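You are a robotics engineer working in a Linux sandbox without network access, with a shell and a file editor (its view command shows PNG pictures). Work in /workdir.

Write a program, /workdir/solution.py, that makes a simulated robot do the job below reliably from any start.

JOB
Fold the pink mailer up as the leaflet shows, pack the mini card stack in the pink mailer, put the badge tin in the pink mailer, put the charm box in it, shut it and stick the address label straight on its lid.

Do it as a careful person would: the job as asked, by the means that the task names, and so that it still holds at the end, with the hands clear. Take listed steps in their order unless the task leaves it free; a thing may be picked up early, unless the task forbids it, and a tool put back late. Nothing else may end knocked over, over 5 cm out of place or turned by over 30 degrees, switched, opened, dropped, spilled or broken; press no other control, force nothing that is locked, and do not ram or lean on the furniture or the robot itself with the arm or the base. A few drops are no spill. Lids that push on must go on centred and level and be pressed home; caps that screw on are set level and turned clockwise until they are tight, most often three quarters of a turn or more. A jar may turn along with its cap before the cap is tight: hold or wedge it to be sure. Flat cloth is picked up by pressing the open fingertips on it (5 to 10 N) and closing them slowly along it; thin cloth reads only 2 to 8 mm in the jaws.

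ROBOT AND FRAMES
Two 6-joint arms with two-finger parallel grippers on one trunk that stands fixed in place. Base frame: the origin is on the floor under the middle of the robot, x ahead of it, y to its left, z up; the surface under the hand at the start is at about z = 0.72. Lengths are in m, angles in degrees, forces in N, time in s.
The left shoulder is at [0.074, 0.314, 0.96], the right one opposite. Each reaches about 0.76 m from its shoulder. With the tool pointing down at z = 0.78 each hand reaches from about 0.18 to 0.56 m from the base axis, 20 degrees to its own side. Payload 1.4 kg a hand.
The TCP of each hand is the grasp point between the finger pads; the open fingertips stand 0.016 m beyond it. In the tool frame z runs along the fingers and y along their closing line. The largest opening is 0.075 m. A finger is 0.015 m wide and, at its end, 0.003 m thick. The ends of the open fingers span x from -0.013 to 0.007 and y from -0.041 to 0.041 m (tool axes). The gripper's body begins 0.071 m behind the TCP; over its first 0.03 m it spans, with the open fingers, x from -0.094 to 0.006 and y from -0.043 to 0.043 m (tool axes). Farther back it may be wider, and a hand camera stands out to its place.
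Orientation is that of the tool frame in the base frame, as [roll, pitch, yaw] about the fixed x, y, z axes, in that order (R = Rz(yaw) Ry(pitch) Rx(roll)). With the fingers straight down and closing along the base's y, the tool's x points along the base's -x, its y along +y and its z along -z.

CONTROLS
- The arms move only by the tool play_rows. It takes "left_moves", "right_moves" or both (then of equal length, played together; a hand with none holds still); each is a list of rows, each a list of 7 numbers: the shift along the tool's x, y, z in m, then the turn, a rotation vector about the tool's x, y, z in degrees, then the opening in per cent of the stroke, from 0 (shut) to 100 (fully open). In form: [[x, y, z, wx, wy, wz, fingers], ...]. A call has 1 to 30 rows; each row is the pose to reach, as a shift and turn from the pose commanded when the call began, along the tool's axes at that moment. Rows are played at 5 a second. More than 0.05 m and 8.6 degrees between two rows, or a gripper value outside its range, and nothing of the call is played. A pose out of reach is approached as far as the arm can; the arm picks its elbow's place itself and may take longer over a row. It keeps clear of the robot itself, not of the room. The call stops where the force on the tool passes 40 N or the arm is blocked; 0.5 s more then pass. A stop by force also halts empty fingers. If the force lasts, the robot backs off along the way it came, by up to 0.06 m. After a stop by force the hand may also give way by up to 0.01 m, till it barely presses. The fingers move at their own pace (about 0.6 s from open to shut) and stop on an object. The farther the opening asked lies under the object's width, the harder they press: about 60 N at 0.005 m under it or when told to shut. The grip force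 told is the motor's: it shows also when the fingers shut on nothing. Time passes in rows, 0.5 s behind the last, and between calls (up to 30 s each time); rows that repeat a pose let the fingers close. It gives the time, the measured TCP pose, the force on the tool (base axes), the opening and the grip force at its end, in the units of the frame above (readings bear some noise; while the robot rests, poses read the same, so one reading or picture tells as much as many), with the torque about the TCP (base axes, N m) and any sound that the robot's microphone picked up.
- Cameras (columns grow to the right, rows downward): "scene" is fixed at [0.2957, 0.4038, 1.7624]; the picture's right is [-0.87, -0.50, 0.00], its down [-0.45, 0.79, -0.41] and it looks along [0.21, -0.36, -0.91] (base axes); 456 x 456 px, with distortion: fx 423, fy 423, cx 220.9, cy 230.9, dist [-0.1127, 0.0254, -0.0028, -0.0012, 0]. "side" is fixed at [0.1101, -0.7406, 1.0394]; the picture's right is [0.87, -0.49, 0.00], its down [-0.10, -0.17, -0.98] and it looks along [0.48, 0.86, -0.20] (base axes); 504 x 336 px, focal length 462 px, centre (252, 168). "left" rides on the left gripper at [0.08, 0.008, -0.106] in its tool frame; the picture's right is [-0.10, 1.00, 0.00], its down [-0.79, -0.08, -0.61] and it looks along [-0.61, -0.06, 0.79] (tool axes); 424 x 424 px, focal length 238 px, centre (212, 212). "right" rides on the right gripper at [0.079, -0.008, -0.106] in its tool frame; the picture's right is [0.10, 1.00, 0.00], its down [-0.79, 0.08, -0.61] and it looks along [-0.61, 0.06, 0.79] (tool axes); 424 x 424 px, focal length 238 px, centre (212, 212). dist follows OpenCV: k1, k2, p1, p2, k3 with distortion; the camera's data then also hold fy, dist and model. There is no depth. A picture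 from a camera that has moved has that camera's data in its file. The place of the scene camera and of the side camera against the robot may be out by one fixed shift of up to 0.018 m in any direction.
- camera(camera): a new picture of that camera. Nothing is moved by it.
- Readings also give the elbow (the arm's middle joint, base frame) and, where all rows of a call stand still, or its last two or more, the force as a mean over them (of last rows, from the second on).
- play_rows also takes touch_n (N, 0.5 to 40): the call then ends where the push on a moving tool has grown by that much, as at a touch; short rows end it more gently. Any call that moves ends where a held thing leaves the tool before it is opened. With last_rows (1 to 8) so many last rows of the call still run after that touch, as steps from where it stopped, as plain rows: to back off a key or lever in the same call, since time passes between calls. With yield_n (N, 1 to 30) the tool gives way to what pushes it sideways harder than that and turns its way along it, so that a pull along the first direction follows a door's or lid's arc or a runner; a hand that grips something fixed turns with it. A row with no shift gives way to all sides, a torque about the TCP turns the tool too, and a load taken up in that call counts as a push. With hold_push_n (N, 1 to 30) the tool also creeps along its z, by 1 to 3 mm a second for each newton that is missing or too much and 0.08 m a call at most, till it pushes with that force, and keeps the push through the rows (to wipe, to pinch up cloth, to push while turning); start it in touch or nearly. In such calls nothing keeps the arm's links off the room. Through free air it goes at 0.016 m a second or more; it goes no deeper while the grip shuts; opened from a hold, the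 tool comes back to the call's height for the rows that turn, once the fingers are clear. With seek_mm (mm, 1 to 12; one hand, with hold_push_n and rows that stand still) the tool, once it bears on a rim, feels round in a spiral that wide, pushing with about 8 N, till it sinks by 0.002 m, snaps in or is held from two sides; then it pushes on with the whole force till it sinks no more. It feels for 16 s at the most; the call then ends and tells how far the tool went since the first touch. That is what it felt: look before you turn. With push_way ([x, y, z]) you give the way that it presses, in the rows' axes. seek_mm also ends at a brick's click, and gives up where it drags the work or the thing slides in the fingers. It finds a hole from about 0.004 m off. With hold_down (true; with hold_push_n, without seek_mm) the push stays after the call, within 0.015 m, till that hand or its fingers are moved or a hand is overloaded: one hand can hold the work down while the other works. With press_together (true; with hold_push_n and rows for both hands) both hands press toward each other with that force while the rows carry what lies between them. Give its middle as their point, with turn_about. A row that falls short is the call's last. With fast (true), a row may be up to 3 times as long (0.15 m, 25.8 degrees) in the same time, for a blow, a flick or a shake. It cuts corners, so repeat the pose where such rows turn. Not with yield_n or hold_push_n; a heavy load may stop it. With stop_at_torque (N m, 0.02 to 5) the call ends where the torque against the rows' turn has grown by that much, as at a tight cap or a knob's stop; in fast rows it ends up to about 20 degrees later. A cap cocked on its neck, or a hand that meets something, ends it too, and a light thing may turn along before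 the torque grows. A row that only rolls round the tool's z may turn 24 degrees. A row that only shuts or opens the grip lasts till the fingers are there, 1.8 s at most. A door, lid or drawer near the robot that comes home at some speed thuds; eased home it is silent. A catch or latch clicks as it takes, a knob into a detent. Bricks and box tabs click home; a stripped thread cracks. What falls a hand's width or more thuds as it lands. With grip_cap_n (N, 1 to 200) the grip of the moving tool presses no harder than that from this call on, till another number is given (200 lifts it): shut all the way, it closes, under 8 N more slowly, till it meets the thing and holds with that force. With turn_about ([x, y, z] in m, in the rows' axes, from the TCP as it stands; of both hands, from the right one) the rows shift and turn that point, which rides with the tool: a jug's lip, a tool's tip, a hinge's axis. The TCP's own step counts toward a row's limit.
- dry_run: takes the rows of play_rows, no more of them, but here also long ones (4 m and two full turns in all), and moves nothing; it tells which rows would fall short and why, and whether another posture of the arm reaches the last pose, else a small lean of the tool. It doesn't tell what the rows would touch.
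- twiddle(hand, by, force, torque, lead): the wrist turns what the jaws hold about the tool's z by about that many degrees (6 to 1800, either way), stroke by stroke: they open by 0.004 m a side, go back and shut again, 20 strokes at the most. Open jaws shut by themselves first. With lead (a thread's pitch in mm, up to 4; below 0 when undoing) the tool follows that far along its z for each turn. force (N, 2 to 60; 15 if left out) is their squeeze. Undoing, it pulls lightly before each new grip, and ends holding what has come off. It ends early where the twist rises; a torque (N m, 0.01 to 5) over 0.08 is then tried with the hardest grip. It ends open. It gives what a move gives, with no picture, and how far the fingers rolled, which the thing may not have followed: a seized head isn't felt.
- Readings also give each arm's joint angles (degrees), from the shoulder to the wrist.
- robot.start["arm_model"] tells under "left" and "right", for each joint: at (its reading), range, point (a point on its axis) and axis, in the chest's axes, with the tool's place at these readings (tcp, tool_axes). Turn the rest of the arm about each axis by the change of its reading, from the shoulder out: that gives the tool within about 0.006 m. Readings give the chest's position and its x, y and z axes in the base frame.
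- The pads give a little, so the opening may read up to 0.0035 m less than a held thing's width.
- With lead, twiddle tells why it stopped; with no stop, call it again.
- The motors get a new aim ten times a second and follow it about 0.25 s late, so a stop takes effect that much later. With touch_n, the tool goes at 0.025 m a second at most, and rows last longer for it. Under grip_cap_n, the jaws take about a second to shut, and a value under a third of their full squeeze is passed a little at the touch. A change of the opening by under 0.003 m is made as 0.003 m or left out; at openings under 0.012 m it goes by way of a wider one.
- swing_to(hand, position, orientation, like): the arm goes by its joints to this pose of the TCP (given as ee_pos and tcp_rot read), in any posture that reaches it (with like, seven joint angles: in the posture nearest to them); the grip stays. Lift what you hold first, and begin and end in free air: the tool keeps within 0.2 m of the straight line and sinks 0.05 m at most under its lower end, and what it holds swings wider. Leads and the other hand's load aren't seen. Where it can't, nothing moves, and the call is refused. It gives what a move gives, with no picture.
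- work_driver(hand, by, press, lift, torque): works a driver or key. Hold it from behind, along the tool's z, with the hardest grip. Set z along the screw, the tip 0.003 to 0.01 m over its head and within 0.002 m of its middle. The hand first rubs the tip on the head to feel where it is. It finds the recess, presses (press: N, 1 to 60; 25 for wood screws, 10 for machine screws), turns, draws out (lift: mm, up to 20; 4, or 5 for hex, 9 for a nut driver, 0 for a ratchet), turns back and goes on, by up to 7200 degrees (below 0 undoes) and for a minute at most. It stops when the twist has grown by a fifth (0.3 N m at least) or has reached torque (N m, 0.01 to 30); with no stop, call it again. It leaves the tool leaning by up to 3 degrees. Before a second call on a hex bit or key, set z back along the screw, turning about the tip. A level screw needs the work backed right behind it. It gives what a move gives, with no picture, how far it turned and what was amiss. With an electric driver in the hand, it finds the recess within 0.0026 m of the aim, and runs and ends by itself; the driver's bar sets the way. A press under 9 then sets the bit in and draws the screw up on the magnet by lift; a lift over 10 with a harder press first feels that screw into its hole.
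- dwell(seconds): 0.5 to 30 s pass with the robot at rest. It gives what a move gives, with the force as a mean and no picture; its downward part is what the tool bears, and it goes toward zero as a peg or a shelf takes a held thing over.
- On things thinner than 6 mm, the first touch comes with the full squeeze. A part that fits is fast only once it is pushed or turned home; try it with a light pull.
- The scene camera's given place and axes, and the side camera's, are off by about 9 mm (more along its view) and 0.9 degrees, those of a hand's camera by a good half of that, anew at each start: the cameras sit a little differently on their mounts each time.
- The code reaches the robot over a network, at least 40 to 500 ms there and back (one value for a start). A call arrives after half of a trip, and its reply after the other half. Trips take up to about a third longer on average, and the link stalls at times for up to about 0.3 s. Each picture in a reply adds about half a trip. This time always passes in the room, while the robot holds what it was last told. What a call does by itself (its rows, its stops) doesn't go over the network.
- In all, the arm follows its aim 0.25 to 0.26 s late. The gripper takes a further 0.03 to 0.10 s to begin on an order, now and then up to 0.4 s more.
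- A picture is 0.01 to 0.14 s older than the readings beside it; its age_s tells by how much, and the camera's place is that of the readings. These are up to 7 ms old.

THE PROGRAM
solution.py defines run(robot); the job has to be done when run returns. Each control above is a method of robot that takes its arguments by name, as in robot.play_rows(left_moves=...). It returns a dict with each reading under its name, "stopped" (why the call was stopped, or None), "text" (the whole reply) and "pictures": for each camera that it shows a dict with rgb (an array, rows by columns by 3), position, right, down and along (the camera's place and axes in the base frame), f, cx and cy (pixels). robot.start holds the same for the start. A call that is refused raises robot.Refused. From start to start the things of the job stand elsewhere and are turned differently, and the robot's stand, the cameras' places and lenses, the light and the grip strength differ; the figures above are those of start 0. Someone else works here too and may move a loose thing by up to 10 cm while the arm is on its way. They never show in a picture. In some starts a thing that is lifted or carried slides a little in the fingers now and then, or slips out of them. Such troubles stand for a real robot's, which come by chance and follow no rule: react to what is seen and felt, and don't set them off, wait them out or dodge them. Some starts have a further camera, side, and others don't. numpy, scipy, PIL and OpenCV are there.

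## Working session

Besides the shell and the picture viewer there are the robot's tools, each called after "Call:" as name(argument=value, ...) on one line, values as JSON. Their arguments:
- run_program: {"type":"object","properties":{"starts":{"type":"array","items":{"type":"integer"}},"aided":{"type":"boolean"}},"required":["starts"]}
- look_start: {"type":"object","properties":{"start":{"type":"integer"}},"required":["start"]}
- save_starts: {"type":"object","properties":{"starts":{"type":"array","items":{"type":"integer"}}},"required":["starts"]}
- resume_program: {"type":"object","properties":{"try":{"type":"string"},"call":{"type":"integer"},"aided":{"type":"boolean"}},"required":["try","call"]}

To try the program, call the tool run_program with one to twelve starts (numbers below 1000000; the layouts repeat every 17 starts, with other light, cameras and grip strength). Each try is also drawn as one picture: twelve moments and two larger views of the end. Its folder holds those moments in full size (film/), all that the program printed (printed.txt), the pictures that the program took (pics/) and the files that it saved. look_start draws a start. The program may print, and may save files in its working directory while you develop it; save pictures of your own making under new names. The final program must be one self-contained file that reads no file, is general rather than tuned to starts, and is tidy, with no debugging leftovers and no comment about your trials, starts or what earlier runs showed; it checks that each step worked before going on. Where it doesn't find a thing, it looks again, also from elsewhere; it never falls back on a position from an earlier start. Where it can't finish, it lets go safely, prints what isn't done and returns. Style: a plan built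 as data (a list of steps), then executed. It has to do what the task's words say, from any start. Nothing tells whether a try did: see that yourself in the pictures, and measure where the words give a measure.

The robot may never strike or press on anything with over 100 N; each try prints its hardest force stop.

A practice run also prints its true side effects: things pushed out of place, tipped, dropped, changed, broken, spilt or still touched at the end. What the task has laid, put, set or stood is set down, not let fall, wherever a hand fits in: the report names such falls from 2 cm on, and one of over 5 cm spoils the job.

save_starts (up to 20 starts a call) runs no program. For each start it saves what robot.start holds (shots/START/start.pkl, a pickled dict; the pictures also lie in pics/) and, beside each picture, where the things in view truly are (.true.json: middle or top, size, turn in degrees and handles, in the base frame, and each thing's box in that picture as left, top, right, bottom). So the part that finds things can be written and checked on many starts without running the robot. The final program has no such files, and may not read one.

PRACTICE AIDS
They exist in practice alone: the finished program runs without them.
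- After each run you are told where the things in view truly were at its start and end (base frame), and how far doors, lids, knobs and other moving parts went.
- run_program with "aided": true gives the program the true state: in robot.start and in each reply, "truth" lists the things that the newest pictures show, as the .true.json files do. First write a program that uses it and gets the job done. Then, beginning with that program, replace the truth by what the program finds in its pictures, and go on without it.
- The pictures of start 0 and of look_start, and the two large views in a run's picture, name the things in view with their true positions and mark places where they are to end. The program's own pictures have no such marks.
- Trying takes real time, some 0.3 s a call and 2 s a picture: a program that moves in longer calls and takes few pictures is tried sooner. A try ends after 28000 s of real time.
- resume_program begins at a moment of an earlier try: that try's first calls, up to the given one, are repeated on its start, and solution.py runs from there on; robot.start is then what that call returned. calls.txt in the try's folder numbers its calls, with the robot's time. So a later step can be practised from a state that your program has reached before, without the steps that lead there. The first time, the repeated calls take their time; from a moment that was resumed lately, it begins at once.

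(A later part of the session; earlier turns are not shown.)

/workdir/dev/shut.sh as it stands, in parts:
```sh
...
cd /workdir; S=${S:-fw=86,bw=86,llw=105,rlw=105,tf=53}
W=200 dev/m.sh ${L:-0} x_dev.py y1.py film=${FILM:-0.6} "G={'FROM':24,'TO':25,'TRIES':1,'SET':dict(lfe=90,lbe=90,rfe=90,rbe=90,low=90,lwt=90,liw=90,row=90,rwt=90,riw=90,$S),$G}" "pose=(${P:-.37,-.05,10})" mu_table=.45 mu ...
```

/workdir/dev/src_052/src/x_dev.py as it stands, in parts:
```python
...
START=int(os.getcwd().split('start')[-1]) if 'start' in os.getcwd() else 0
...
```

```bash
cd /workdir; cat > dev/lg.sh <<'EOF'
#!/bin/bash
# lg.sh RUN START 'from' 'to' keep-angles [n]
awk -v a=">> $3" -v b=">> $4" 'index($0,a){f=1} f&&index($0,b){exit} f' /workdir/runs/$1_start$2/out.txt | grep -v "NO WAY" | python3 -c "
import sys,re
keep=set('$5'.split('|'))
for l in sys.stdin:
    l=re.sub(r' ([a-z]{1,3})~?=[-0-9.]+(\([-0-9]+\))?',lambda m:m.group(0) if m.group(1) in keep else '',l.rstrip())
    l=re.sub(r' lag \[[^]]*\]','',l); l=re.sub(r'(\d)\.\d\b',r'\1',l) if l.startswith('#') else l; l=re.sub(r' +',' ',l).replace('. ',' ').replace('.]',']')
    print(l[:170])
" | head -${6:-60}
EOF
chmod +x dev/lg.sh; dev/lg.sh 052 102 'raise the front' 'XX' 'fw' 200 | grep -v "thread\|lift_off" | head -70
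```

```text
>> raise the front wall [14 min, cpu 38 s]
 look #187 148 0.82 d[-0.4 1.5 1.5 0.5 0.3 -0.5] moved[-0.1 1.6 0.4]
#188 t377 swing_front_wall:3 tip[-86 -51 31 ] err[ 0 -1 3] F[-4 -0 7] w51 | [390 -5 721] 28 0 fw=18
#189 t379 swing_front_wall:4 tip[-80 -51 30] err[ 6 -1 2] F[ 0 -0 2] w2 | [399 2 722] 29 1 fw=34
#190 t381 swing_front_wall:5 tip[-33 -50 52] err[10 -0 8] F[-1 1 7] w2 | [401 3 723] 28 1 fw=95
#192 t388 swing_front_wall:7 tip[-78 -51 35] err[ 4 -1 3] F[ 1 -0 2] w2 | [397 2 722] 29 0 fw=42
 look #197 136 0.92 d[-0.3 0.4 0.6 0.1 0.2 -0.5] moved[9.5 1.9 1 ] fw=42(42)
#197 t397 done | [397 2 721] 29 0 fw=42
CHECKPOINT #198 t399 raise the front wall
>> crease the front wall [15 min, cpu 39 s]
 look #202 145 0.88 d[ 1 0.6 1.2 -0.2 -0.7 -0.6] moved[ 1.3 0.2 -0.2]
#203 t419 hold:7 tip[29 72 4] err[7 0 0] F[-2 1 26] w0 | [397 2 721] 29 0 fw=42
 look #206 66 0.92 d[ 1.5 1.7 0.7 0.3 -0.6 -0.3] moved[0.5 1.1 0.3]
#207 t426 carry_over:6 tip[-110 -60 27] err[-0 -0 -0] F[-1 -1 1] w0 | [397 2 721] 29 0 fw=42
#208 t431 carry_over:7 tip[-46 -26 20] err[-28 7 -16] F[-7 -0 3] w0 | [403 4 721] 32 0 fw=100
#209 t431 carry_over:9 tip[-47 -26 16 ] err[-30 7 -20] F[-7 -0 5] w0 | [403 4 721] 32 0 fw=100
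#211 t449 carry_over:11 tip[-73 -43 45] err[-1 1 -1 ] F[0 1 0] w0 | [416 8 721] 39 0 fw=56
 look #217 113 0.92 d[-1.3 -0.5 1.6 0.1 -0.7 0.1] moved[16.9 -6.3 10.4] fw=58(56)
 TROUBLE it has not come out as it should
#217 t464 then | [416 8 722] 39 0 fw=56
 look #219 188 0.92 d[-0.3 0.2 1.6 0.1 -0.7 0 ] moved[ 1 0.7 -0.1] fw=56(56)
 look #222 221 0.95 d[-0.4 0.1 1.7 -0.1 -0.1 -0.2] moved[-0.1 -0.1 -0.3]
>> crease the front wall [17 min, cpu 50 s]
 look #225 150 0.91 d[ 1 -0.6 0.5 -0.1 0.1 0.3] moved[ 1.4 -0.7 0.5]
#226 t486 hold:7 tip[24 72 4] err[2 0 0] F[-2 1 28] w0 | [416 8 721] 39 0 fw=56
 look #229 81 0.96 d[ 0.2 1.3 1 0.3 -0.3 0.2] moved[-0.9 1.9 -0 ]
#230 t493 carry_over:6 tip[-99 -51 38] err[ 0 1 -0] F[-1 0 1] w0 | [416 8 721] 39 0 fw=56
#231 t497 carry_over:7 tip[-42 -25 25] err[-24 8 -11] F[-12 0 6] w0 | [419 10 721] 41 0 fw=106
#232 t498 carry_over:9 tip[-41 -25 25] err[-24 8 -11 ] F[-10 -1 7] w0 | [419 10 721] 41 0 fw=106
#234 t516 carry_over:11 tip[-74 -43 43] err[-1 1 -2] F[ 1 -0 -2] w0 | [422 12 721] 43 0 fw=61
 look #240 114 0.93 d[-1.8 -0.4 1.4 0.1 -0.5 -0.9] moved[ 5.3 -2.5 2.9] fw=64(61)
 TROUBLE it has not come out as it should
#240 t531 then | [422 12 721] 43 0 fw=61
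 look #242 187 0.91 d[-0.1 0 1.4 0.1 -0.5 -0.7] moved[1.7 0.5 0.2] fw=61(61)
 look #246 225 0.95 d[ 0.1 0.9 1.4 -0.1 -0 -0.8] moved[ 0.1 0.9 -0.2]
>> crease the front wall [20 min, cpu 56 s]
 look #249 141 0.89 d[ 1.3 -0.4 0.5 0 -0.2 -0.4] moved[ 1.3 -1.3 0.4]
#250 t554 hold:7 tip[25 73 5] err[3 1 1] F[-1 1 29] w0 | [422 12 721] 43 0 fw=61
 look #253 101 0.89 d[ 1.1 1.8 0.8 0.3 -0 -0.8] moved[-0.3 2.2 -0.4]
#254 t562 carry_over:6 tip[-96 -49 42] err[-0 0 0] F[-2 0 1] w0 | [422 12 721] 43 0 fw=61
#255 t565 carry_over:7 tip[-41 -26 26] err[-23 7 -10] F[-10 0 5] w0 | [426 15 721] 45 0 fw=106
#256 t566 carry_over:9 tip[-41 -26 25 ] err[-24 7 -11] F[-11 -0 9 ] w0 | [426 15 721] 45 0 fw=106
#258 t584 carry_over:11 tip[-67 -39 45] err[-1 1 -3] F[ 1 -1 -2] w0 | [429 17 721] 46 0 fw=64
 look #264 111 0.90 d[-3.1 0.4 1.5 0.4 -0.2 -0.3] moved[ 4.4 -2.6 3.5] fw=65(62)
 TROUBLE it has not come out as it should
#264 t599 then | [429 17 721] 46 0 fw=62
 look #266 186 0.91 d[-0.4 0.5 1.5 0.4 -0.2 0.1] moved[2.7 0.1 0.4] fw=61(62)
 look #269 223 0.94 d[-0.3 1 1.4 -0.1 0.1 -0.1] moved[ 0.1 0.5 -0.2]
>> crease the front wall [22 min, cpu 63 s]
 look #272 151 0.88 d[ 1.2 -0.4 0.5 0 -0.1 0.3] moved[ 1.5 -1.4 0.4]
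#273 t621 hold:7 tip[25 74 4] err[3 2 1] F[-1 0 26] w0 | [429 17 721] 46 0 fw=62
 look #276 106 0.87 d[ 1.2 1.6 0.8 0.3 0.1 -0 ] moved[ 0.1 2 -0.3]
#277 t628 carry_over:6 tip[-95 -49 41] err[ 0 0 -0] F[-1 1 2] w0 | [429 17 721] 46 0 fw=62
#278 t631 carry_over:7 tip[-40 -27 25] err[-22 6 -11] F[-10 1 5] w0 | [433 21 721] 49 0 fw=105
#279 t632 carry_over:9 tip[-39 -27 25] err[-22 6 -11 ] F[-11 -0 9] w0 | [433 21 721] 50 0 fw=105
#281 t650 carry_over:11 tip[-68 -40 45] err[-1 0 -2] F[ 3 -1 -1] w0 | [436 23 721] 51 0 fw=63
 look #287 116 0.93 d[-0.9 1.7 0.8 -0 0 -0.4] moved[ 7.6 -0.1 4.6] fw=62(62)
 TROUBLE it has not come out as it should
#287 t662 then | [436 24 721] 51 0 fw=62
#289 t666 END | [436 24 721] 51 0 fw~=62
UNDONE 19 crease the front wall
```

```bash
cd /workdir; wc src/*.py; cat src/f_fold.py
```

```text
   211    987   7540 src/a_geom.py
   157   1214   8926 src/b_arm.py
   304   1919  16325 src/c_cell.py
   407   2899  23475 src/d_see.py
   107    697   5546 src/e_things.py
   752   5250  40370 src/f_fold.py
   265   1701  13997 src/g_pack.py
   123    762   6257 src/h_label.py
   117    657   5640 src/k_plan.py
   161    752  11134 src/x_dev.py
     1      3     21 src/y1.py
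     3     11    227 src/y2.py
    39    128   2664 src/y3.py
     8     20    340 src/y4.py
  2655  17000 142462 total
# ---------------------------------------------------------------- folding

Work = namedtuple("Work", "effort side stages pin mailer")
EASY, HARD = 35.0, 90.0
ASKEW, SQUARE = flat_pose(395, -65, 30), flat_pose(400, -50, 4)


def settled(angle, seconds=0.0):
    """The angle that a crease springs back to after it was held at this one."""
    return max(angle - 7, 0) * (0.63 - 0.13 * np.exp(-seconds / 12))


def resistance(panel, angle, rest):
    """The moment that it takes to fold a panel to an angle from the one that it rests at."""
    outline = PANELS[panel].outline
    return np.ptp(outline[outline[:, 0] == 0, 1]) * np.clip((angle - rest) / (0.6 * rest + 10), 0, 1.05)


def chain(side, outer=0.0, top=0.0, inner=0.0):
    """Hinge angles of a side's outer wall, wall top and inner wall."""
    return {f"{SIDE[side]} outer wall": outer, f"{SIDE[side]} wall top": top, f"{SIDE[side]} inner wall": inner}


def fingertip(finger=0, opening=0.0):
    """The end of one finger (+1 or -1 along the closing line) or of both, in the tool's frame."""
    return FINGERTIP + vec(0, finger * (opening / 2 + 1.5), 0)


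def touching(attitudes, frame, panel, out, along, edge):
    """Poses in which the shut fingers lie against a panel's outer face with their tips at a spot, and how far off the face these are.

    Fingers that meet the panel's free edge first do so as far from their tips as the spot lies from that edge.
    """
    if edge:
        axis = attitudes[:, :3, 2] @ frame[:3, :3]
        slant = np.clip(atan(-axis[:, 2], -axis[:, 0]), 0, 90) * (axis[:, 2] < 0)
        out = out + (PANELS[panel].outline[:, 0].max() - out) * (1 - cos(slant)) + 4 * sin(slant)
    poses = placed(attitudes, (frame @ shift(out, along))[..., :3, 3])
    centres, radii = gripper_balls(0, 0)
    own = BEHIND_TIP[:len(radii)] < 65
    local = apply(inv(frame) @ poses, centres[own])
    offs = np.where(beside(panel, local) < radii[own], radii[own] + local[..., 2], 0).clip(0)
    off, webs = offs.max(-1), centres[own, 0] < -10
    return shift(*np.outer(-frame[:3, 2], off + CARD / 2)) @ poses, np.where(offs[:, webs].max(-1) > offs[:, ~webs].max(-1), np.inf, off)


def skimming(attitudes, point, finger=0, opening=0.0):
    """Poses with a fingertip over this point and the finger's lowest part at its height."""
    poses = placed(attitudes, point, fingertip(finger, opening))
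    centres, radii = gripper_balls(opening, 0)
    end = (BEHIND_TIP[:len(radii)] < 12) & (finger * centres[:, 1] >= 0)
    return shift(z=point[2] - (apply(poses, centres[end])[..., 2] - radii[end]).min(-1)) @ poses


def aside(mailer, side, poses):
    """A cost that keeps a hand's body on its own side of the mailer."""
    return np.maximum(200 - side * apply(inv(mailer.pose) @ poses, vec(-30, 0, -130))[..., 1], 0) / 100


def lying(mailer):
    return {name: frame for name, frame in mailer.frames().items() if frame[2, 2] > cos(4) and frame[2, 3] < TABLE + 12}


def off_card(mailer, poses):
    """An infinite cost for poses in which the fingertips are not well on a panel that lies on the table."""
    off = np.min([beside(name, apply(inv(frame) @ poses, FINGERTIP)) for name, frame in lying(mailer).items()], axis=0)
    return np.where(off > -6, np.inf, 0)


def pinning(mailer, spots, force):
    """A stage in which the shut fingers pin the card to the table at one of some spots, given in the mailer's frame."""
    attitudes = flat_pose(0, 0, heading_of(mailer.pose), 0) @ ATTITUDES[-ATTITUDES[:, 2, 2] > cos(50)]
    down = np.concatenate([skimming(attitudes, apply(mailer.pose, vec(*spot, CARD))) for spot in spots])
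    return Stage(down, 0, mailer, tuple(lying(mailer)), off_card(mailer, down) + 8 * (1 + down[:, 2, 2]), wrench(-force * UP), ALONE)


def pinning_base(mailer, spots, force=20.0):
    """Like `pinning`, but the nearer to the middle of the base, the better."""
    pin = pinning(mailer, spots, force)
    tips = apply(inv(mailer.pose) @ pin.poses, FINGERTIP)[:, :2]
    return pin._replace(cost=pin.cost + ((tips / (16, 28)) ** 2).sum(1) + HARD * (np.abs(tips[:, 1]) > EAR_HINGE))


def gripping(frame, out, along, tilt, flip):
    """Poses that grip a panel with the fingertips at a spot, from its free edge, turned by `tilt` in its plane."""
    return frame @ shift(out, along) @ turn(2, tilt) @ turn(1, -90) @ turn(2, 90 * flip) @ shift(*-FINGERTIP)


def gripping_front(mailer, side, force=16.0):
    """A stage in which the fingers keep the front wall upright and press the mailer down by it."""
    along, tilt, flip = grid(-side * vec(-30, 26, 40, 54), range(-60, 61, 10), (1, -1))
    state = mailer.folded({"front wall": 88})
    return Stage(gripping(state.frames()["front wall"], 42, along, tilt, flip), 44, state, ("front wall",),
                 (tilt / 40) ** 2 + (along / 30) ** 2, wrench(-force * UP), ALONE)


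def meeting(mailer, pin):
    """The poses of a hold, moved along with the panel that it is on to where that stands."""
    panel = (*pin.touches, "base")[0]
    return mailer.frames()[panel] @ inv(pin.mailer.frames()[panel]) @ pin.poses


def standoff(mailer, pin):
    """Where a hand sets out from to hold the mailer."""
    return meeting(mailer, pin) @ shift(z=-70 if pin.opening else -60)


def holding(cell, side, pin, work):
    """Of the ways in which a hand can hold the mailer, one that leaves room for the other hand's coming work."""
    pin = pin._replace(cost=pin.cost + 3 * aside(cell.mailer, side, pin.poses))
    stages = [pin, Stage(standoff(cell.mailer, pin), pin.opening, cell.mailer, other=ALONE)]
    stages += [pin._replace(poses=stage.mailer.pose @ inv(pin.mailer.pose) @ pin.poses, mailer=stage.mailer, other=posture(cell, -side, stage))
               for stage in work[::-1]]
    return cell.choose(side, stages)[0]


def posture(cell, side, stage):
    return cell.arms[side].solve(stage.poses)[0], stage.opening, stage.force


def plan_work(cell, side, stages, alike=0, pins=None):
    """Choose one hand's way through some stages and, if it is to do so, how the other hand holds the mailer meanwhile."""
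    stages, pin = [stage._replace(other=ALONE) for stage in stages], None
    for _ in range(2):
        way = picks(stages, cell.thread(side, stages, alike))
        effort = cell.effort
        if pins is None:
            break
        pin = holding(cell, -side, pins, way)
        effort += cell.effort
        if cell.effort < 16:
            break
        stages = [stage._replace(other=posture(cell, -side, pin)) for stage in stages]
    return Work(effort, side, way, pin, cell.mailer)


def easiest(planner, options):
    """Some work, planned with whichever of these options makes it easiest; None if none makes it possible."""
    works = []
    for option in options:
        with suppress(Trouble):
            works.append(planner(option))
        if works and works[-1].effort < EASY:
            break
    return min(works, key=lambda work: work.effort, default=None)


def following(cell, stages, planned):
    """Stages moved along with the mailer, which stood at `planned` when they were made."""
    motion = cell.mailer.pose @ inv(planned.pose)
    if np.linalg.norm(apply(motion, planned.pose[:3, 3]) - planned.pose[:3, 3]) > 20 or abs(heading_of(motion)) > 8:
        raise Trouble("the mailer has moved")
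    return [stage._replace(poses=motion @ stage.poses, mailer=stage.mailer.folded({}, motion @ stage.mailer.pose)) for stage in stages]


def hold(cell, side, stage):
    """Come down on the mailer along the fingers, shut them and stay pressed on it."""
    cell.travel(side, standoff(cell.mailer, stage), stage.opening)
    look(cell, side)
    met, down = meeting(cell.mailer, stage), following(cell, [stage], stage.mailer)[0]
    rows = cell.track(side, [Way(shift(z=8) @ met)], 12)
    rows += cell.track(side, [Way(met)] + [Way(None, 0)] * 4 * bool(stage.opening) + [Way(down.poses), Way(None, None, stage.force)], 4, rows)
    cell.play({side: rows})
    cell.mailer = cell.mailer.folded({panel: stage.mailer.angles[panel] for panel in stage.touches[:1]})


def lift_off(cell, side, opening=None, distance=60):
    """Take the push away, open the fingers and back off, as nearly along them as there is room."""
    arm = cell.arms[side]
    if opening:
        cell.move(side, Way(None), Way(None, opening), rest=1, grip_cap_n=200)
    swerves = np.stack(grid((0, -0.4, 0.4), (0, -0.4, 0.4), (0, 0.6, 3)), 1)
    ways, cost = distance * unit(swerves - arm.target[:3, 2]), np.minimum(np.linalg.norm(swerves, axis=1), 1) * 8
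    for share in (0.2, 0.5, 1):
        joints, room = arm.solve(shift(*share * ways.T) @ arm.target)
        short = np.minimum([room - 3, *cell.margins(side, joints, Stage(None, arm.grip, cell.mailer)).values()], 0)
        cost += (short ** 2).sum(0) / 4 + 1000 * (room < 0)
    cell.move(side, Way(None), Way(shift(*ways[cost.argmin()]) @ arm.target), pace=15)


def reach(cell, work):
    """Bring a hand to the start of its work; gives the stages, fitted to where the mailer is then seen."""
    cell.travel(work.side, following(cell, work.stages, work.mailer)[0].poses, work.stages[0].opening)
    look(cell, work.side)
    return following(cell, work.stages, work.mailer)


def begin(cell, work):
    """Like `reach`, after the other hand has taken hold of the mailer or has made room."""
    cell.park(work.side if work.pin else -work.side)
    if work.pin:
        hold(cell, -work.side, work.pin)
    return reach(cell, work)


def review(cell, side, *choices, at=(0, 0, 50)):
    """See from above, with a hand's camera, what some work has come to; the other hand makes room unless it holds the mailer."""
    if not cell.arms[-side].force.any():
        cell.park(-side)
    try:
        cell.travel(side, overlooking(cell, side, apply(cell.mailer.pose, vec(*at)), (230, 270, 310), cell.mailer.pose[:3, :3] @ vec(0.25, 0, -1)))
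    except Trouble:
        cell.park(side)
        side = None
    look(cell, side, choices)


def place_of(pose):
    return np.r_[pose[:2, 3], heading_of(pose)]


def between(start, goal, share):
    """A pose on the table part of the way from one to another."""
    return flat_pose(*(start + (goal - start) * share)[:2, 3], heading_of(start) + wrap(heading_of(goal) - heading_of(start)) * share)


def remoteness(start, goal):
    """How far one pose on the table is from another, counting a degree as three millimetres."""
    return np.linalg.norm(np.r_[(goal - start)[:2, 3], 3 * wrap(heading_of(goal) - heading_of(start))])


def drawn(mailer, spot, goal):
    """How near to a goal one pull at a spot brings the flat mailer; off its middle, a pull also turns it."""
    lever = np.subtract(spot, (53, 0))
    spin = vec(-lever[1], lever[0]) / (lever @ lever + 21000)
    rates = np.vstack([np.eye(2) + np.outer((spot[1], -spot[0]), spin), 3 * np.degrees(spin)])
    wanted = inv(mailer.pose) @ goal
    pull = np.linalg.lstsq(rates, np.r_[wanted[:2, 3], 3 * heading_of(wanted)], rcond=None)[0]
    return mailer.pose @ flat_pose(*rates @ pull * (1, 1, 1 / 3) * min(1, 70 / np.linalg.norm(pull)), z=0)


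def dragging(mailer, spot, goal):
    """Stages in which the shut fingertips press on the card and draw it along; they slip on it by most of its way."""
    pull = apply(inv(mailer.pose) @ goal, vec(*spot, 0)) - vec(*spot, 0)
    down = pinning(mailer, [spot - 0.4 * pull[:2]], 4.0)
    way, stages = mailer.pose[:3, :3] @ (1.8 * pull + 6 * unit(pull)), []
    for share in (0, 0.5, 1):
        state, poses = mailer.folded({}, between(mailer.pose, goal, share)), shift(*share * way) @ down.poses
        stages.append(down._replace(poses=poses, mailer=state, cost=3 * down.cost + (off_card(state, poses) if share == 1 else 0)))
    above = [stage._replace(poses=shift(z=height) @ stage.poses, force=FREE, cost=0.0)
             for stage, height in ((stages[0], 60), (stages[0], 8), (stages[0], 0), (stages[-1], 60))]
    return above[:3] + stages + above[3:]


def towing(mailer, goal):
    """Stages in which the fingers take the standing front wall and carry the mailer by it."""
    along, tilt, flip = grid((-40, -25, 25, 40), range(-45, 46, 15), (1, -1))
    stages = []
    for share, out, opening, lift in ((0, 95, 40, 0), (0, 40, 40, 0), (0, 40, 0, 0), (0, 40, 0, 3), (0.5, 40, 0, 3), (1, 40, 0, 3),
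                                      (1, 40, 0, 0), (1, 40, 40, 0), (1, 95, 40, 0)):
        state = mailer.folded({}, between(mailer.pose, goal, share))
        poses = shift(z=lift) @ gripping(state.frames()["front wall"], out, along, tilt, flip)
        stages.append(Stage(poses, opening, state, ("front wall",), (tilt / 45) ** 2 + (along / 40) ** 2 / 3))
    return stages


def next_stroke(cell, goal, tow):
    """The work that brings the mailer nearest to a goal in one go; None if there is none that brings it much nearer."""
    mailer, far = cell.mailer, remoteness(cell.mailer.pose, goal)
    if tow:
        strokes = [(None, between(mailer.pose, goal, share * min(1, 200 / far))) for share in (1, 0.6, 0.3)]
    else:
        spots = [(0, 0), (83, 0), (165, 0), (235, 0)] + [(0, side * y) for side in SIDE for y in (60, 120, 180)]
        strokes = [(spot, between(mailer.pose, drawn(mailer, spot, goal), share)) for spot in spots for share in (1, 0.6)]
    here = place_of(mailer.pose)
    crowded = sweeping(cell, here, np.array([place_of(aim) for _, aim in strokes])) - crowding(cell, np.array([here, place_of(goal)])).max()
    left = [remoteness(aim, goal) for _, aim in strokes] + np.maximum(crowded - 25, 0) / 4
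    best, least = None, far - 8
    for remains, (spot, aim) in sorted(zip(left, strokes), key=lambda pair: pair[0]):
        for side in SIDE if remains < least else ():
            with suppress(Trouble):
                stages = dragging(mailer, spot, aim) if spot else towing(mailer, aim)
                work = plan_work(cell, side, stages, len(stages) - 1)
                cost = remains + work.effort / 3 + np.linalg.norm((cell.arms[side].target - work.stages[0].poses)[:3, 3]) / 100
                best, least = (work, cost) if cost < least else (best, least)
    return best


def slide(cell, goal):
    """Bring the mailer as near to a place on the table as the hands can, stroke by stroke."""
    for _ in range(12):
        aims = (waypoint(cell, goal), goal) if remoteness(cell.mailer.pose, goal) > 20 else ()
        strokes = (next_stroke(cell, aim, tow) for tow in ([True, False] if cell.mailer.angles["front wall"] > 55 else [False]) for aim in aims)
< truncated lines 300-492 >
..."), (tilt / 60) ** 2 + (along / 60) ** 2, wrench(-force * UP))

    around = stage(start, 30 + 1.1 * (start - rest), 0)._replace(mailer=mailer)
    return [around._replace(poses=around.poses @ shift(z=-55)), around] + [stage(angle) for angle in np.linspace(start, top, 9)]


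def swing_front_wall(cell, top=105, seconds=6):
    planned = arranged(cell, lambda side: plan_work(cell, side, swinging(cell.mailer, top), 10), (RIGHT, LEFT))
    side, work = planned.side, begin(cell, planned)
    cell.follow(side, work[:2], pace=6)
    cell.move(side, Way(None, 0), rest=1, grip_cap_n=200)
    cell.follow(side, work[2:], pace=9)
    back, rest = eased(cell, work[2:], "front wall", seconds)
    cell.follow(side, back, pace=12)
    cell.mailer = cell.mailer.folded({"front wall": rest})
    lift_off(cell, side, 34)
    review(cell, side, span("front wall", 0, 90))


def pushing(state, side, panel, spot, rest, lengthwise=0.0, edge=False, attitudes=ATTITUDES):
    """A stage in which the shut fingers push a panel round from its outer face, and with a force toward its hinge."""
    frame = state.frames()[panel]
    poses, off = touching(flat_pose(0, 0, heading_of(state.pose), 0) @ attitudes, frame, panel, *spot, edge)
    force = frame[:3, :3] @ vec(-lengthwise, 0, resistance(panel, state.angles[panel], rest) / spot[0])
    return Stage(poses, 0, state, (), np.where(off > 17, np.inf, (off / 7) ** 2 + aside(state, side, poses)), wrench(force))


def straddling(state, point, toward, lean, opening, touches, nods, finger=1):
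    """A stage with the leading (1) or the trailing (-1) fingertip at a point; the hand may nod about the line through both."""
    nod, flip = grid(nods, (90, -90))
    poses = shift(*point) @ turn(2, heading_of(state.pose) + toward) @ turn(1, -lean) @ shift(-finger * opening / 2, 0, 5 * np.abs(sin(nod))) @ turn(0, nod) @ attitude(flip)
    return Stage(poses @ shift(*-FINGERTIP), opening, state, touches, (nod / 40) ** 2)


def coming_up(mailer, stage, away):
    """Two stages that bring the fingers in beside where they begin to push."""
    return [Stage(shift(*away) @ stage.poses @ shift(z=-back), 0, mailer) for back in (60, 0)]


def from_side(side, towards, leans):
    """Closely spaced attitudes, in which a hand finds a way under a low panel."""
    fin, toward, lean = grid(range(-50, 31, 8), towards, leans)
    return attitude(side * fin, -side * toward, lean)


def carrying_over(mailer, side, end, top, weights=()):
    """Stages in which the shut fingers get behind the front or the back wall and carry it over the base.

    Toward the end the lid may lean on the hand that holds the base.
    """
    wall = f"{END[end]} wall"
    rest, stages = mailer.angles[wall], []
    path = [(angle, 0) for angle in np.linspace(rest + 2, top, max(int((top - rest) / 13) + 1, 2))]
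    for angle, weight in path + [(top + weight / 2, weight) for weight in weights]:
        state = mailer.folded({wall: angle, "lid": mailer.angles["lid"] - max(angle - 122, 0) * (end == BACK)})
        if end == FRONT:
            spot = 49, -side * np.interp(angle, (45, 90), (60, 34))
            push = pushing(state, side, wall, spot, rest, np.interp(angle, (45, 70), (1.5, 0)), True)
        else:
            attitudes = from_side(side, range(105, 156, 5), range(42, 78, 5)) if angle < 80 else ATTITUDES
            push = pushing(state, side, wall, (np.interp(angle, (70, 110), (56, 48)), side * 60), rest, attitudes=attitudes)
        down = weight * unit(state.frames()[wall][:3, 2] - UP)
        stages.append(push._replace(force=push.force + wrench(down), cost=push.cost + 2 * (weight - push.poses[:, :3, 2] @ down)))
    return coming_up(mailer, stages[0], 16 * end * mailer.pose[:3, 0]) + stages


def chain_angles(mailer, side):
    return [mailer.angles[name] for name in chain(side)]


def raising(mailer, side):
    """Stages in which the shut fingers get under a side's flat walls, while the mailer is lifted, and push them up."""
    outer, _, inner = chain(side)
    push = []
    for angle in np.linspace(25, 86, 6):
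        state = mailer.folded({outer: angle})
        force = wrench(state.frames()[outer][:3, 2] * resistance(outer, angle, 0) / 112)
        attitudes = from_side(side, range(35, 91, 5), range(54, 83, 4)) if angle < 30 else ATTITUDES
        push.append(pushing(state, side, inner, (42, side * 30), 0, attitudes=attitudes)._replace(force=force))
    lifted = mailer.folded({}, shift(z=LIFT) @ mailer.pose)
    return [Stage(shift(*side * 52 * mailer.pose[:3, 1] - 6 * UP) @ push[0].poses, 0, mailer), Stage(push[0].poses, 0, lifted)] + push


def raise_side(cell, side):
    outer, _, inner = chain(side)
    hold_for(cell, side, raising)
    work, holder = reach(cell, beside_holder(cell, side, raising)), cell.arms[-side]
    down, wall = Way(holder.target, None, holder.force), cell.mailer.frames()["front wall"]
    cell.move(-side, Way(None), Way(shift(z=LIFT + 12 * cell.attempt) @ wall @ turn(1, 12) @ inv(wall) @ down.pose), pace=8)
    cell.follow(side, work[:2], pace=9)
    rows = cell.track(-side, [Way(shift(z=10) @ down.pose)], 8)
    cell.play({-side: rows + cell.track(-side, [Way(down.pose), down], 4, rows)})
    cell.follow(side, work[2:], pace=9)
    back, rest = eased(cell, work[2:], outer, 4)
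    cell.follow(side, back, pace=12)
    cell.mailer = cell.mailer.folded({outer: rest})
    lift_off(cell, side)
    review(cell, side, span(outer, 0, 70))


LIFT = 84.0
ROLL = ((10, 9, 28, 36, 28, 2.5, 0.5), (35, 9, 28, 36, 28, 2, 2), (60, 9, 27, 35, 16, 1.5, 3), (85, 9, 25, 28, 0, 1.5, 4),
        (100, 16, 26, 20, 0, 1.5, 4), (100, 38, 36, 9, 0, 1, 1), (99, 57, 48, -2, 0, 0, 0), (70, 110, 48, -6, 0, 0, -1))
KNEAD = ((0, 1, 60), (0, -18, 8), (-9, 3, 60), (7, 3, 60), (0, -18, 8), (-9, 4, 60), (7, 4, 60), (0, -22, 10), (0, -14, 6))


def rolling(mailer, side):
    """Stages in which one finger pushes a side's inner wall over the ears, the other gets behind the outer wall, and both pinch.

    The pinch lies deep and draws upward, as the inner wall has to rise for its tab to pass over the base.
    Then the shut fingers press on the wall top, to send the tab down its slot.
    """
    outer, top, inner = chain(side)
    mailer = mailer.folded({"back wall": 90})
    raised, tipped, bent = chain_angles(mailer, side)
    fresh = np.interp(tipped + bent, (25, 60), (1, 0))
    touches, nods = carried_by(outer) + [f"{SIDE[side]} {end} ear" for end in END.values()], range(-52, 53, 4)

    def stage(tip, bend, out, lean, slack, inward, down, angle=90):
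        state = mailer.folded(chain(side, angle, max(tip, tipped), max(bend, bent)))
        point = state.point(inner, out, side * 20, -CARD / 2)
        height, _, gap = apply(inv(state.frames()[outer]), point)
        behind = (gap + CARD / 2) / sin(angle + lean) + (WALL_HEIGHT - height) * max(-sin(lean), 0)
        poses = straddling(state, point, -side * 90, lean, min(behind + min(slack, max(slack * fresh, 3)), OPEN), touches, nods)
        return poses._replace(force=wrench(-side * inward * mailer.pose[:3, 1] - down * UP))

    def press(height, opening, force=0.0):
        state = mailer.folded(chain(side, 90, 80, 100))
        poses = straddling(state, state.point(top, 6, side * 10, -CARD / 2) + height * UP, -side * 90, 0, opening, touches, nods, 0)
        return poses._replace(force=wrench(-force * UP))

    push = [stage(0, 0, np.interp(angle + tipped + bent, (40, 85), (50, 28)), 38 + 24 * (1 - fresh) * (1 - share), slack, 1.5 * share, 0, angle)
            for share, slack in ((0, 12), (0.35, 12), (0.7, 12), (1, 26)) for angle in [raised + share * (89 - raised)]]
    clear = shift(*-16 * fresh * mailer.frames()[inner][:3, 2]) @ push[0].poses
    return ([Stage(clear @ shift(z=-back), min(push[0].opening + 26 * (1 - fresh), OPEN), mailer) for back in (50, 0)]
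            + push + [stage(*values) for values in ROLL] + [press(12, 24), press(12, 0), press(0, 0), press(0, 0, 20)])


def hold_for(cell, side, *jobs):
    """Have the other hand hold the front wall, at a place that suits some jobs on this side; it may be there already."""
    def planner(side):
        pin = gripping_front(cell.mailer, side)
        works = [plan_work(cell, side, job(pin.mailer, side), 2, pin) for job in jobs]
        return works[0]._replace(effort=max(work.effort for work in works))

    if cell.arms[-side].force.any():
        with suppress(Trouble):
            if max(beside_holder(cell, side, job).effort for job in jobs) < EASY:
                return
        cell.park(side)
        lift_off(cell, -side, 34)
    work = arranged(cell, planner, [side])
    cell.park(side)
    hold(cell, -side, work.pin)


def beside_holder(cell, side, job):
    stages = job(cell.mailer, side)
    stages = picks(stages, cell.thread(side, stages, 2))
    return Work(cell.effort, side, stages, None, cell.mailer)


def straightening(mailer, side):
    """Stages in which the shut fingers push the lid from behind until the back wall stands upright."""
    wall, push = "back wall", []
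    rest = min(mailer.angles[wall], 82)
    for share in (0.1, 0.55, 1):
        state = mailer.folded({wall: rest + share * (92 - rest), "lid": mailer.angles["lid"] + 3 * share})
        force = wrench(state.frames()["lid"][:3, 2] * resistance(wall, state.angles[wall], rest) / (WALL_HEIGHT + 90))
        push.append(pushing(state, side, "lid", (90, side * 66), 0)._replace(force=force))
    return coming_up(mailer, push[0], 20 * mailer.pose[:3, 0]) + push


def straighten_back(cell, side):
    """Push the back wall upright: while it leans, its ears stand too high for the wall tops."""
    work = reach(cell, beside_holder(cell, side, straightening))
    cell.follow(side, work[:2], pace=9)
    cell.follow(side, work[2:], pace=6, rest=3)
    cell.follow(side, [stage._replace(force=FREE) for stage in work[-2::-1]], pace=9)
    cell.mailer = cell.mailer.folded({"back wall": 86})


def roll_in(cell, side):
    """Roll a side's inner wall in over the ears; a click tells that its tab has gone home, and then that side cannot give any more."""
    leaning = cell.mailer.angles["back wall"] < 83 or not doubled(-side, cell)
    hold_for(cell, side, *((rolling, straightening) if leaning else (rolling,)))
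    if leaning:
        straighten_back(cell, side)
    work, clicks = reach(cell, beside_holder(cell, side, rolling)), cell.clicks
    try:
        knead(cell, side, work)
    finally:
        if cell.clicks > clicks:
            cell.lock({**chain(side, 90, 90, 90), **{f"{SIDE[side]} {end} ear": 90 for end in END.values()}})
            if doubled(-side, cell):
                cell.lock({"front wall": 89.5, "back wall": 89.5})
    lift_off(cell, side)
    lift_off(cell, -side, 34)
    review(cell, side, *walls_in_doubt(side))


def knead(cell, side, work):
    """Go through the stages of `rolling`; pinch, rock and press until the tab clicks."""
    arm, clicks = cell.arms[side], cell.clicks
    *push, pinch = ways_of(work[2:-4])
    cell.follow(side, work[:2], pace=9)
    cell.insist(side, *push[:4], pace=8)
    for way in push[4:]:
        cell.insist(side, way, pace=4, grip_cap_n=200)
    tips = apply(pinch.pose, FINGERTIP)
    for lean, lift, squeeze in KNEAD:
        if cell.clicks == clicks and (lift >= 0 or arm.width < 4 * CARD):
            rocked = about(tips, pose_of(np.r_[0, 0, 0, -side * lean * cell.mailer.pose[:3, 0]])) @ pinch.pose
            cell.insist(side, Way(shift(z=-3 * (lift < 0)) @ rocked, 0, wrench(lift * UP)), pace=4, rest=4, grip_cap_n=squeeze)
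    pinched = arm.width < 4 * CARD or cell.clicks > clicks
    cell.insist(side, Way(None), rest=2)
    off = (inv(cell.mailer.pose) @ shift(*apply(arm.pose, FINGERTIP)))[1, 3] - side * EAR_HINGE
    cell.move(side, Way(None, 24), rest=2, grip_cap_n=200)
    cell.mailer = cell.mailer.folded(chain(side, 90, 90, 90) if pinched else chain(side, 54, 58, 40))
    for aside in (0, -2, 2) if pinched else ():
        above, *press = [way._replace(pose=shift(*(off + aside) * cell.mailer.pose[:3, 1]) @ way.pose) for way in ways_of(work[-4:])]
        cell.move(side, *[above] * (not aside), press[0], pace=8, rest=2)
        cell.move(side, *press[1:], pace=4, rest=4)
        if cell.clicks > clicks:
            break


def doubled(side, cell):
    return min(chain_angles(cell.mailer, side)) > 70


def walls_in_doubt(side):
    outer, top, inner = chain(side)
    return [[chain(side, 90, 90, 90)] + [chain(side, *angles) for angles in zip(*grid(range(0, 71, 5), (0, 30), (0, 35, 72)))],
            span(outer, 0, 90), span(inner, 0, 100)]


def carry_over(cell, end, top, weights, seconds):
    wall = f"{END[end]} wall"
    spots = vec((12, 20), (12, 42), (24, 25), (24, 48), (33, 52)) if end == BACK else vec((24, 48), (22, 60), (22, 72), (22, 102))
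    planned = arranged(cell, lambda side: plan_work(cell, side, carrying_over(cell.mailer, side, end, top, weights), 2,
                                                    pinning_base(cell.mailer, spots * (-end, -side), 20 if end == BACK else 25)), (end, -end))
    side, work = planned.side, begin(cell, planned)
    cell.follow(side, work[:2], pace=9)
    cell.follow(side, work[2:-len(weights)], pace=8)
    for stage in work[-len(weights):]:
        cell.follow(side, [stage], pace=8)
    back, rest = eased(cell, work, wall, seconds)
    cell.follow(side, back, pace=12)
    cell.mailer = cell.mailer.folded({wall: rest})
    lift_off(cell, side)
    lift_off(cell, -side)
    splayed = [{f"{name} {END[end]} ear": angle for name in SIDE.values()} for angle in range(-24, 1, 4)]
    review(cell, side, span(wall, 40, 92), splayed)


def turning_in(mailer, side, flap, spot, top):
    """Stages in which the shut fingers push an ear or a wing round toward the inside."""
    rest, wall = mailer.angles[flap], mailer.angles["back wall"]
    give = 8 * (PANELS[flap].parent == "back wall")
    push = [pushing(mailer.folded({flap: angle, "back wall": wall + give * np.interp(angle, (0, 15, 75, 110), (0, 1, 1, 0))}), side, flap, spot, rest)
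            for angle in np.linspace(rest + 2, top, int((top - rest) / 16) + 2)]
    return coming_up(mailer, push[0], -14 * mailer.frames()[flap][:3, 2] + 4 * UP) + push


def fold_ear(cell, side, end, top=153, seconds=8):
    ear, spots = f"{SIDE[side]} {END[end]} ear", [(x, -side * y) for x in (-16, 0, 16) for y in (15, 42)]
    work = begin(cell, arranged(cell, lambda side: plan_work(cell, side, turning_in(cell.mailer, side, ear, (34, -side * end * 17), top), 2,
                                                             pinning_base(cell.mailer, spots, 22)), [side]))
    cell.follow(side, work[:2], pace=9)
    cell.follow(side, work[2:], pace=9)
    back, rest = eased(cell, work, ear, seconds)
    cell.follow(side, back, pace=12)
    cell.mailer = cell.mailer.folded({ear: rest})
    lift_off(cell, side)
    lift_off(cell, -side)
    review(cell, side, span(f"{END[end]} wall", 60, 95), span(ear, 0, 110))
```

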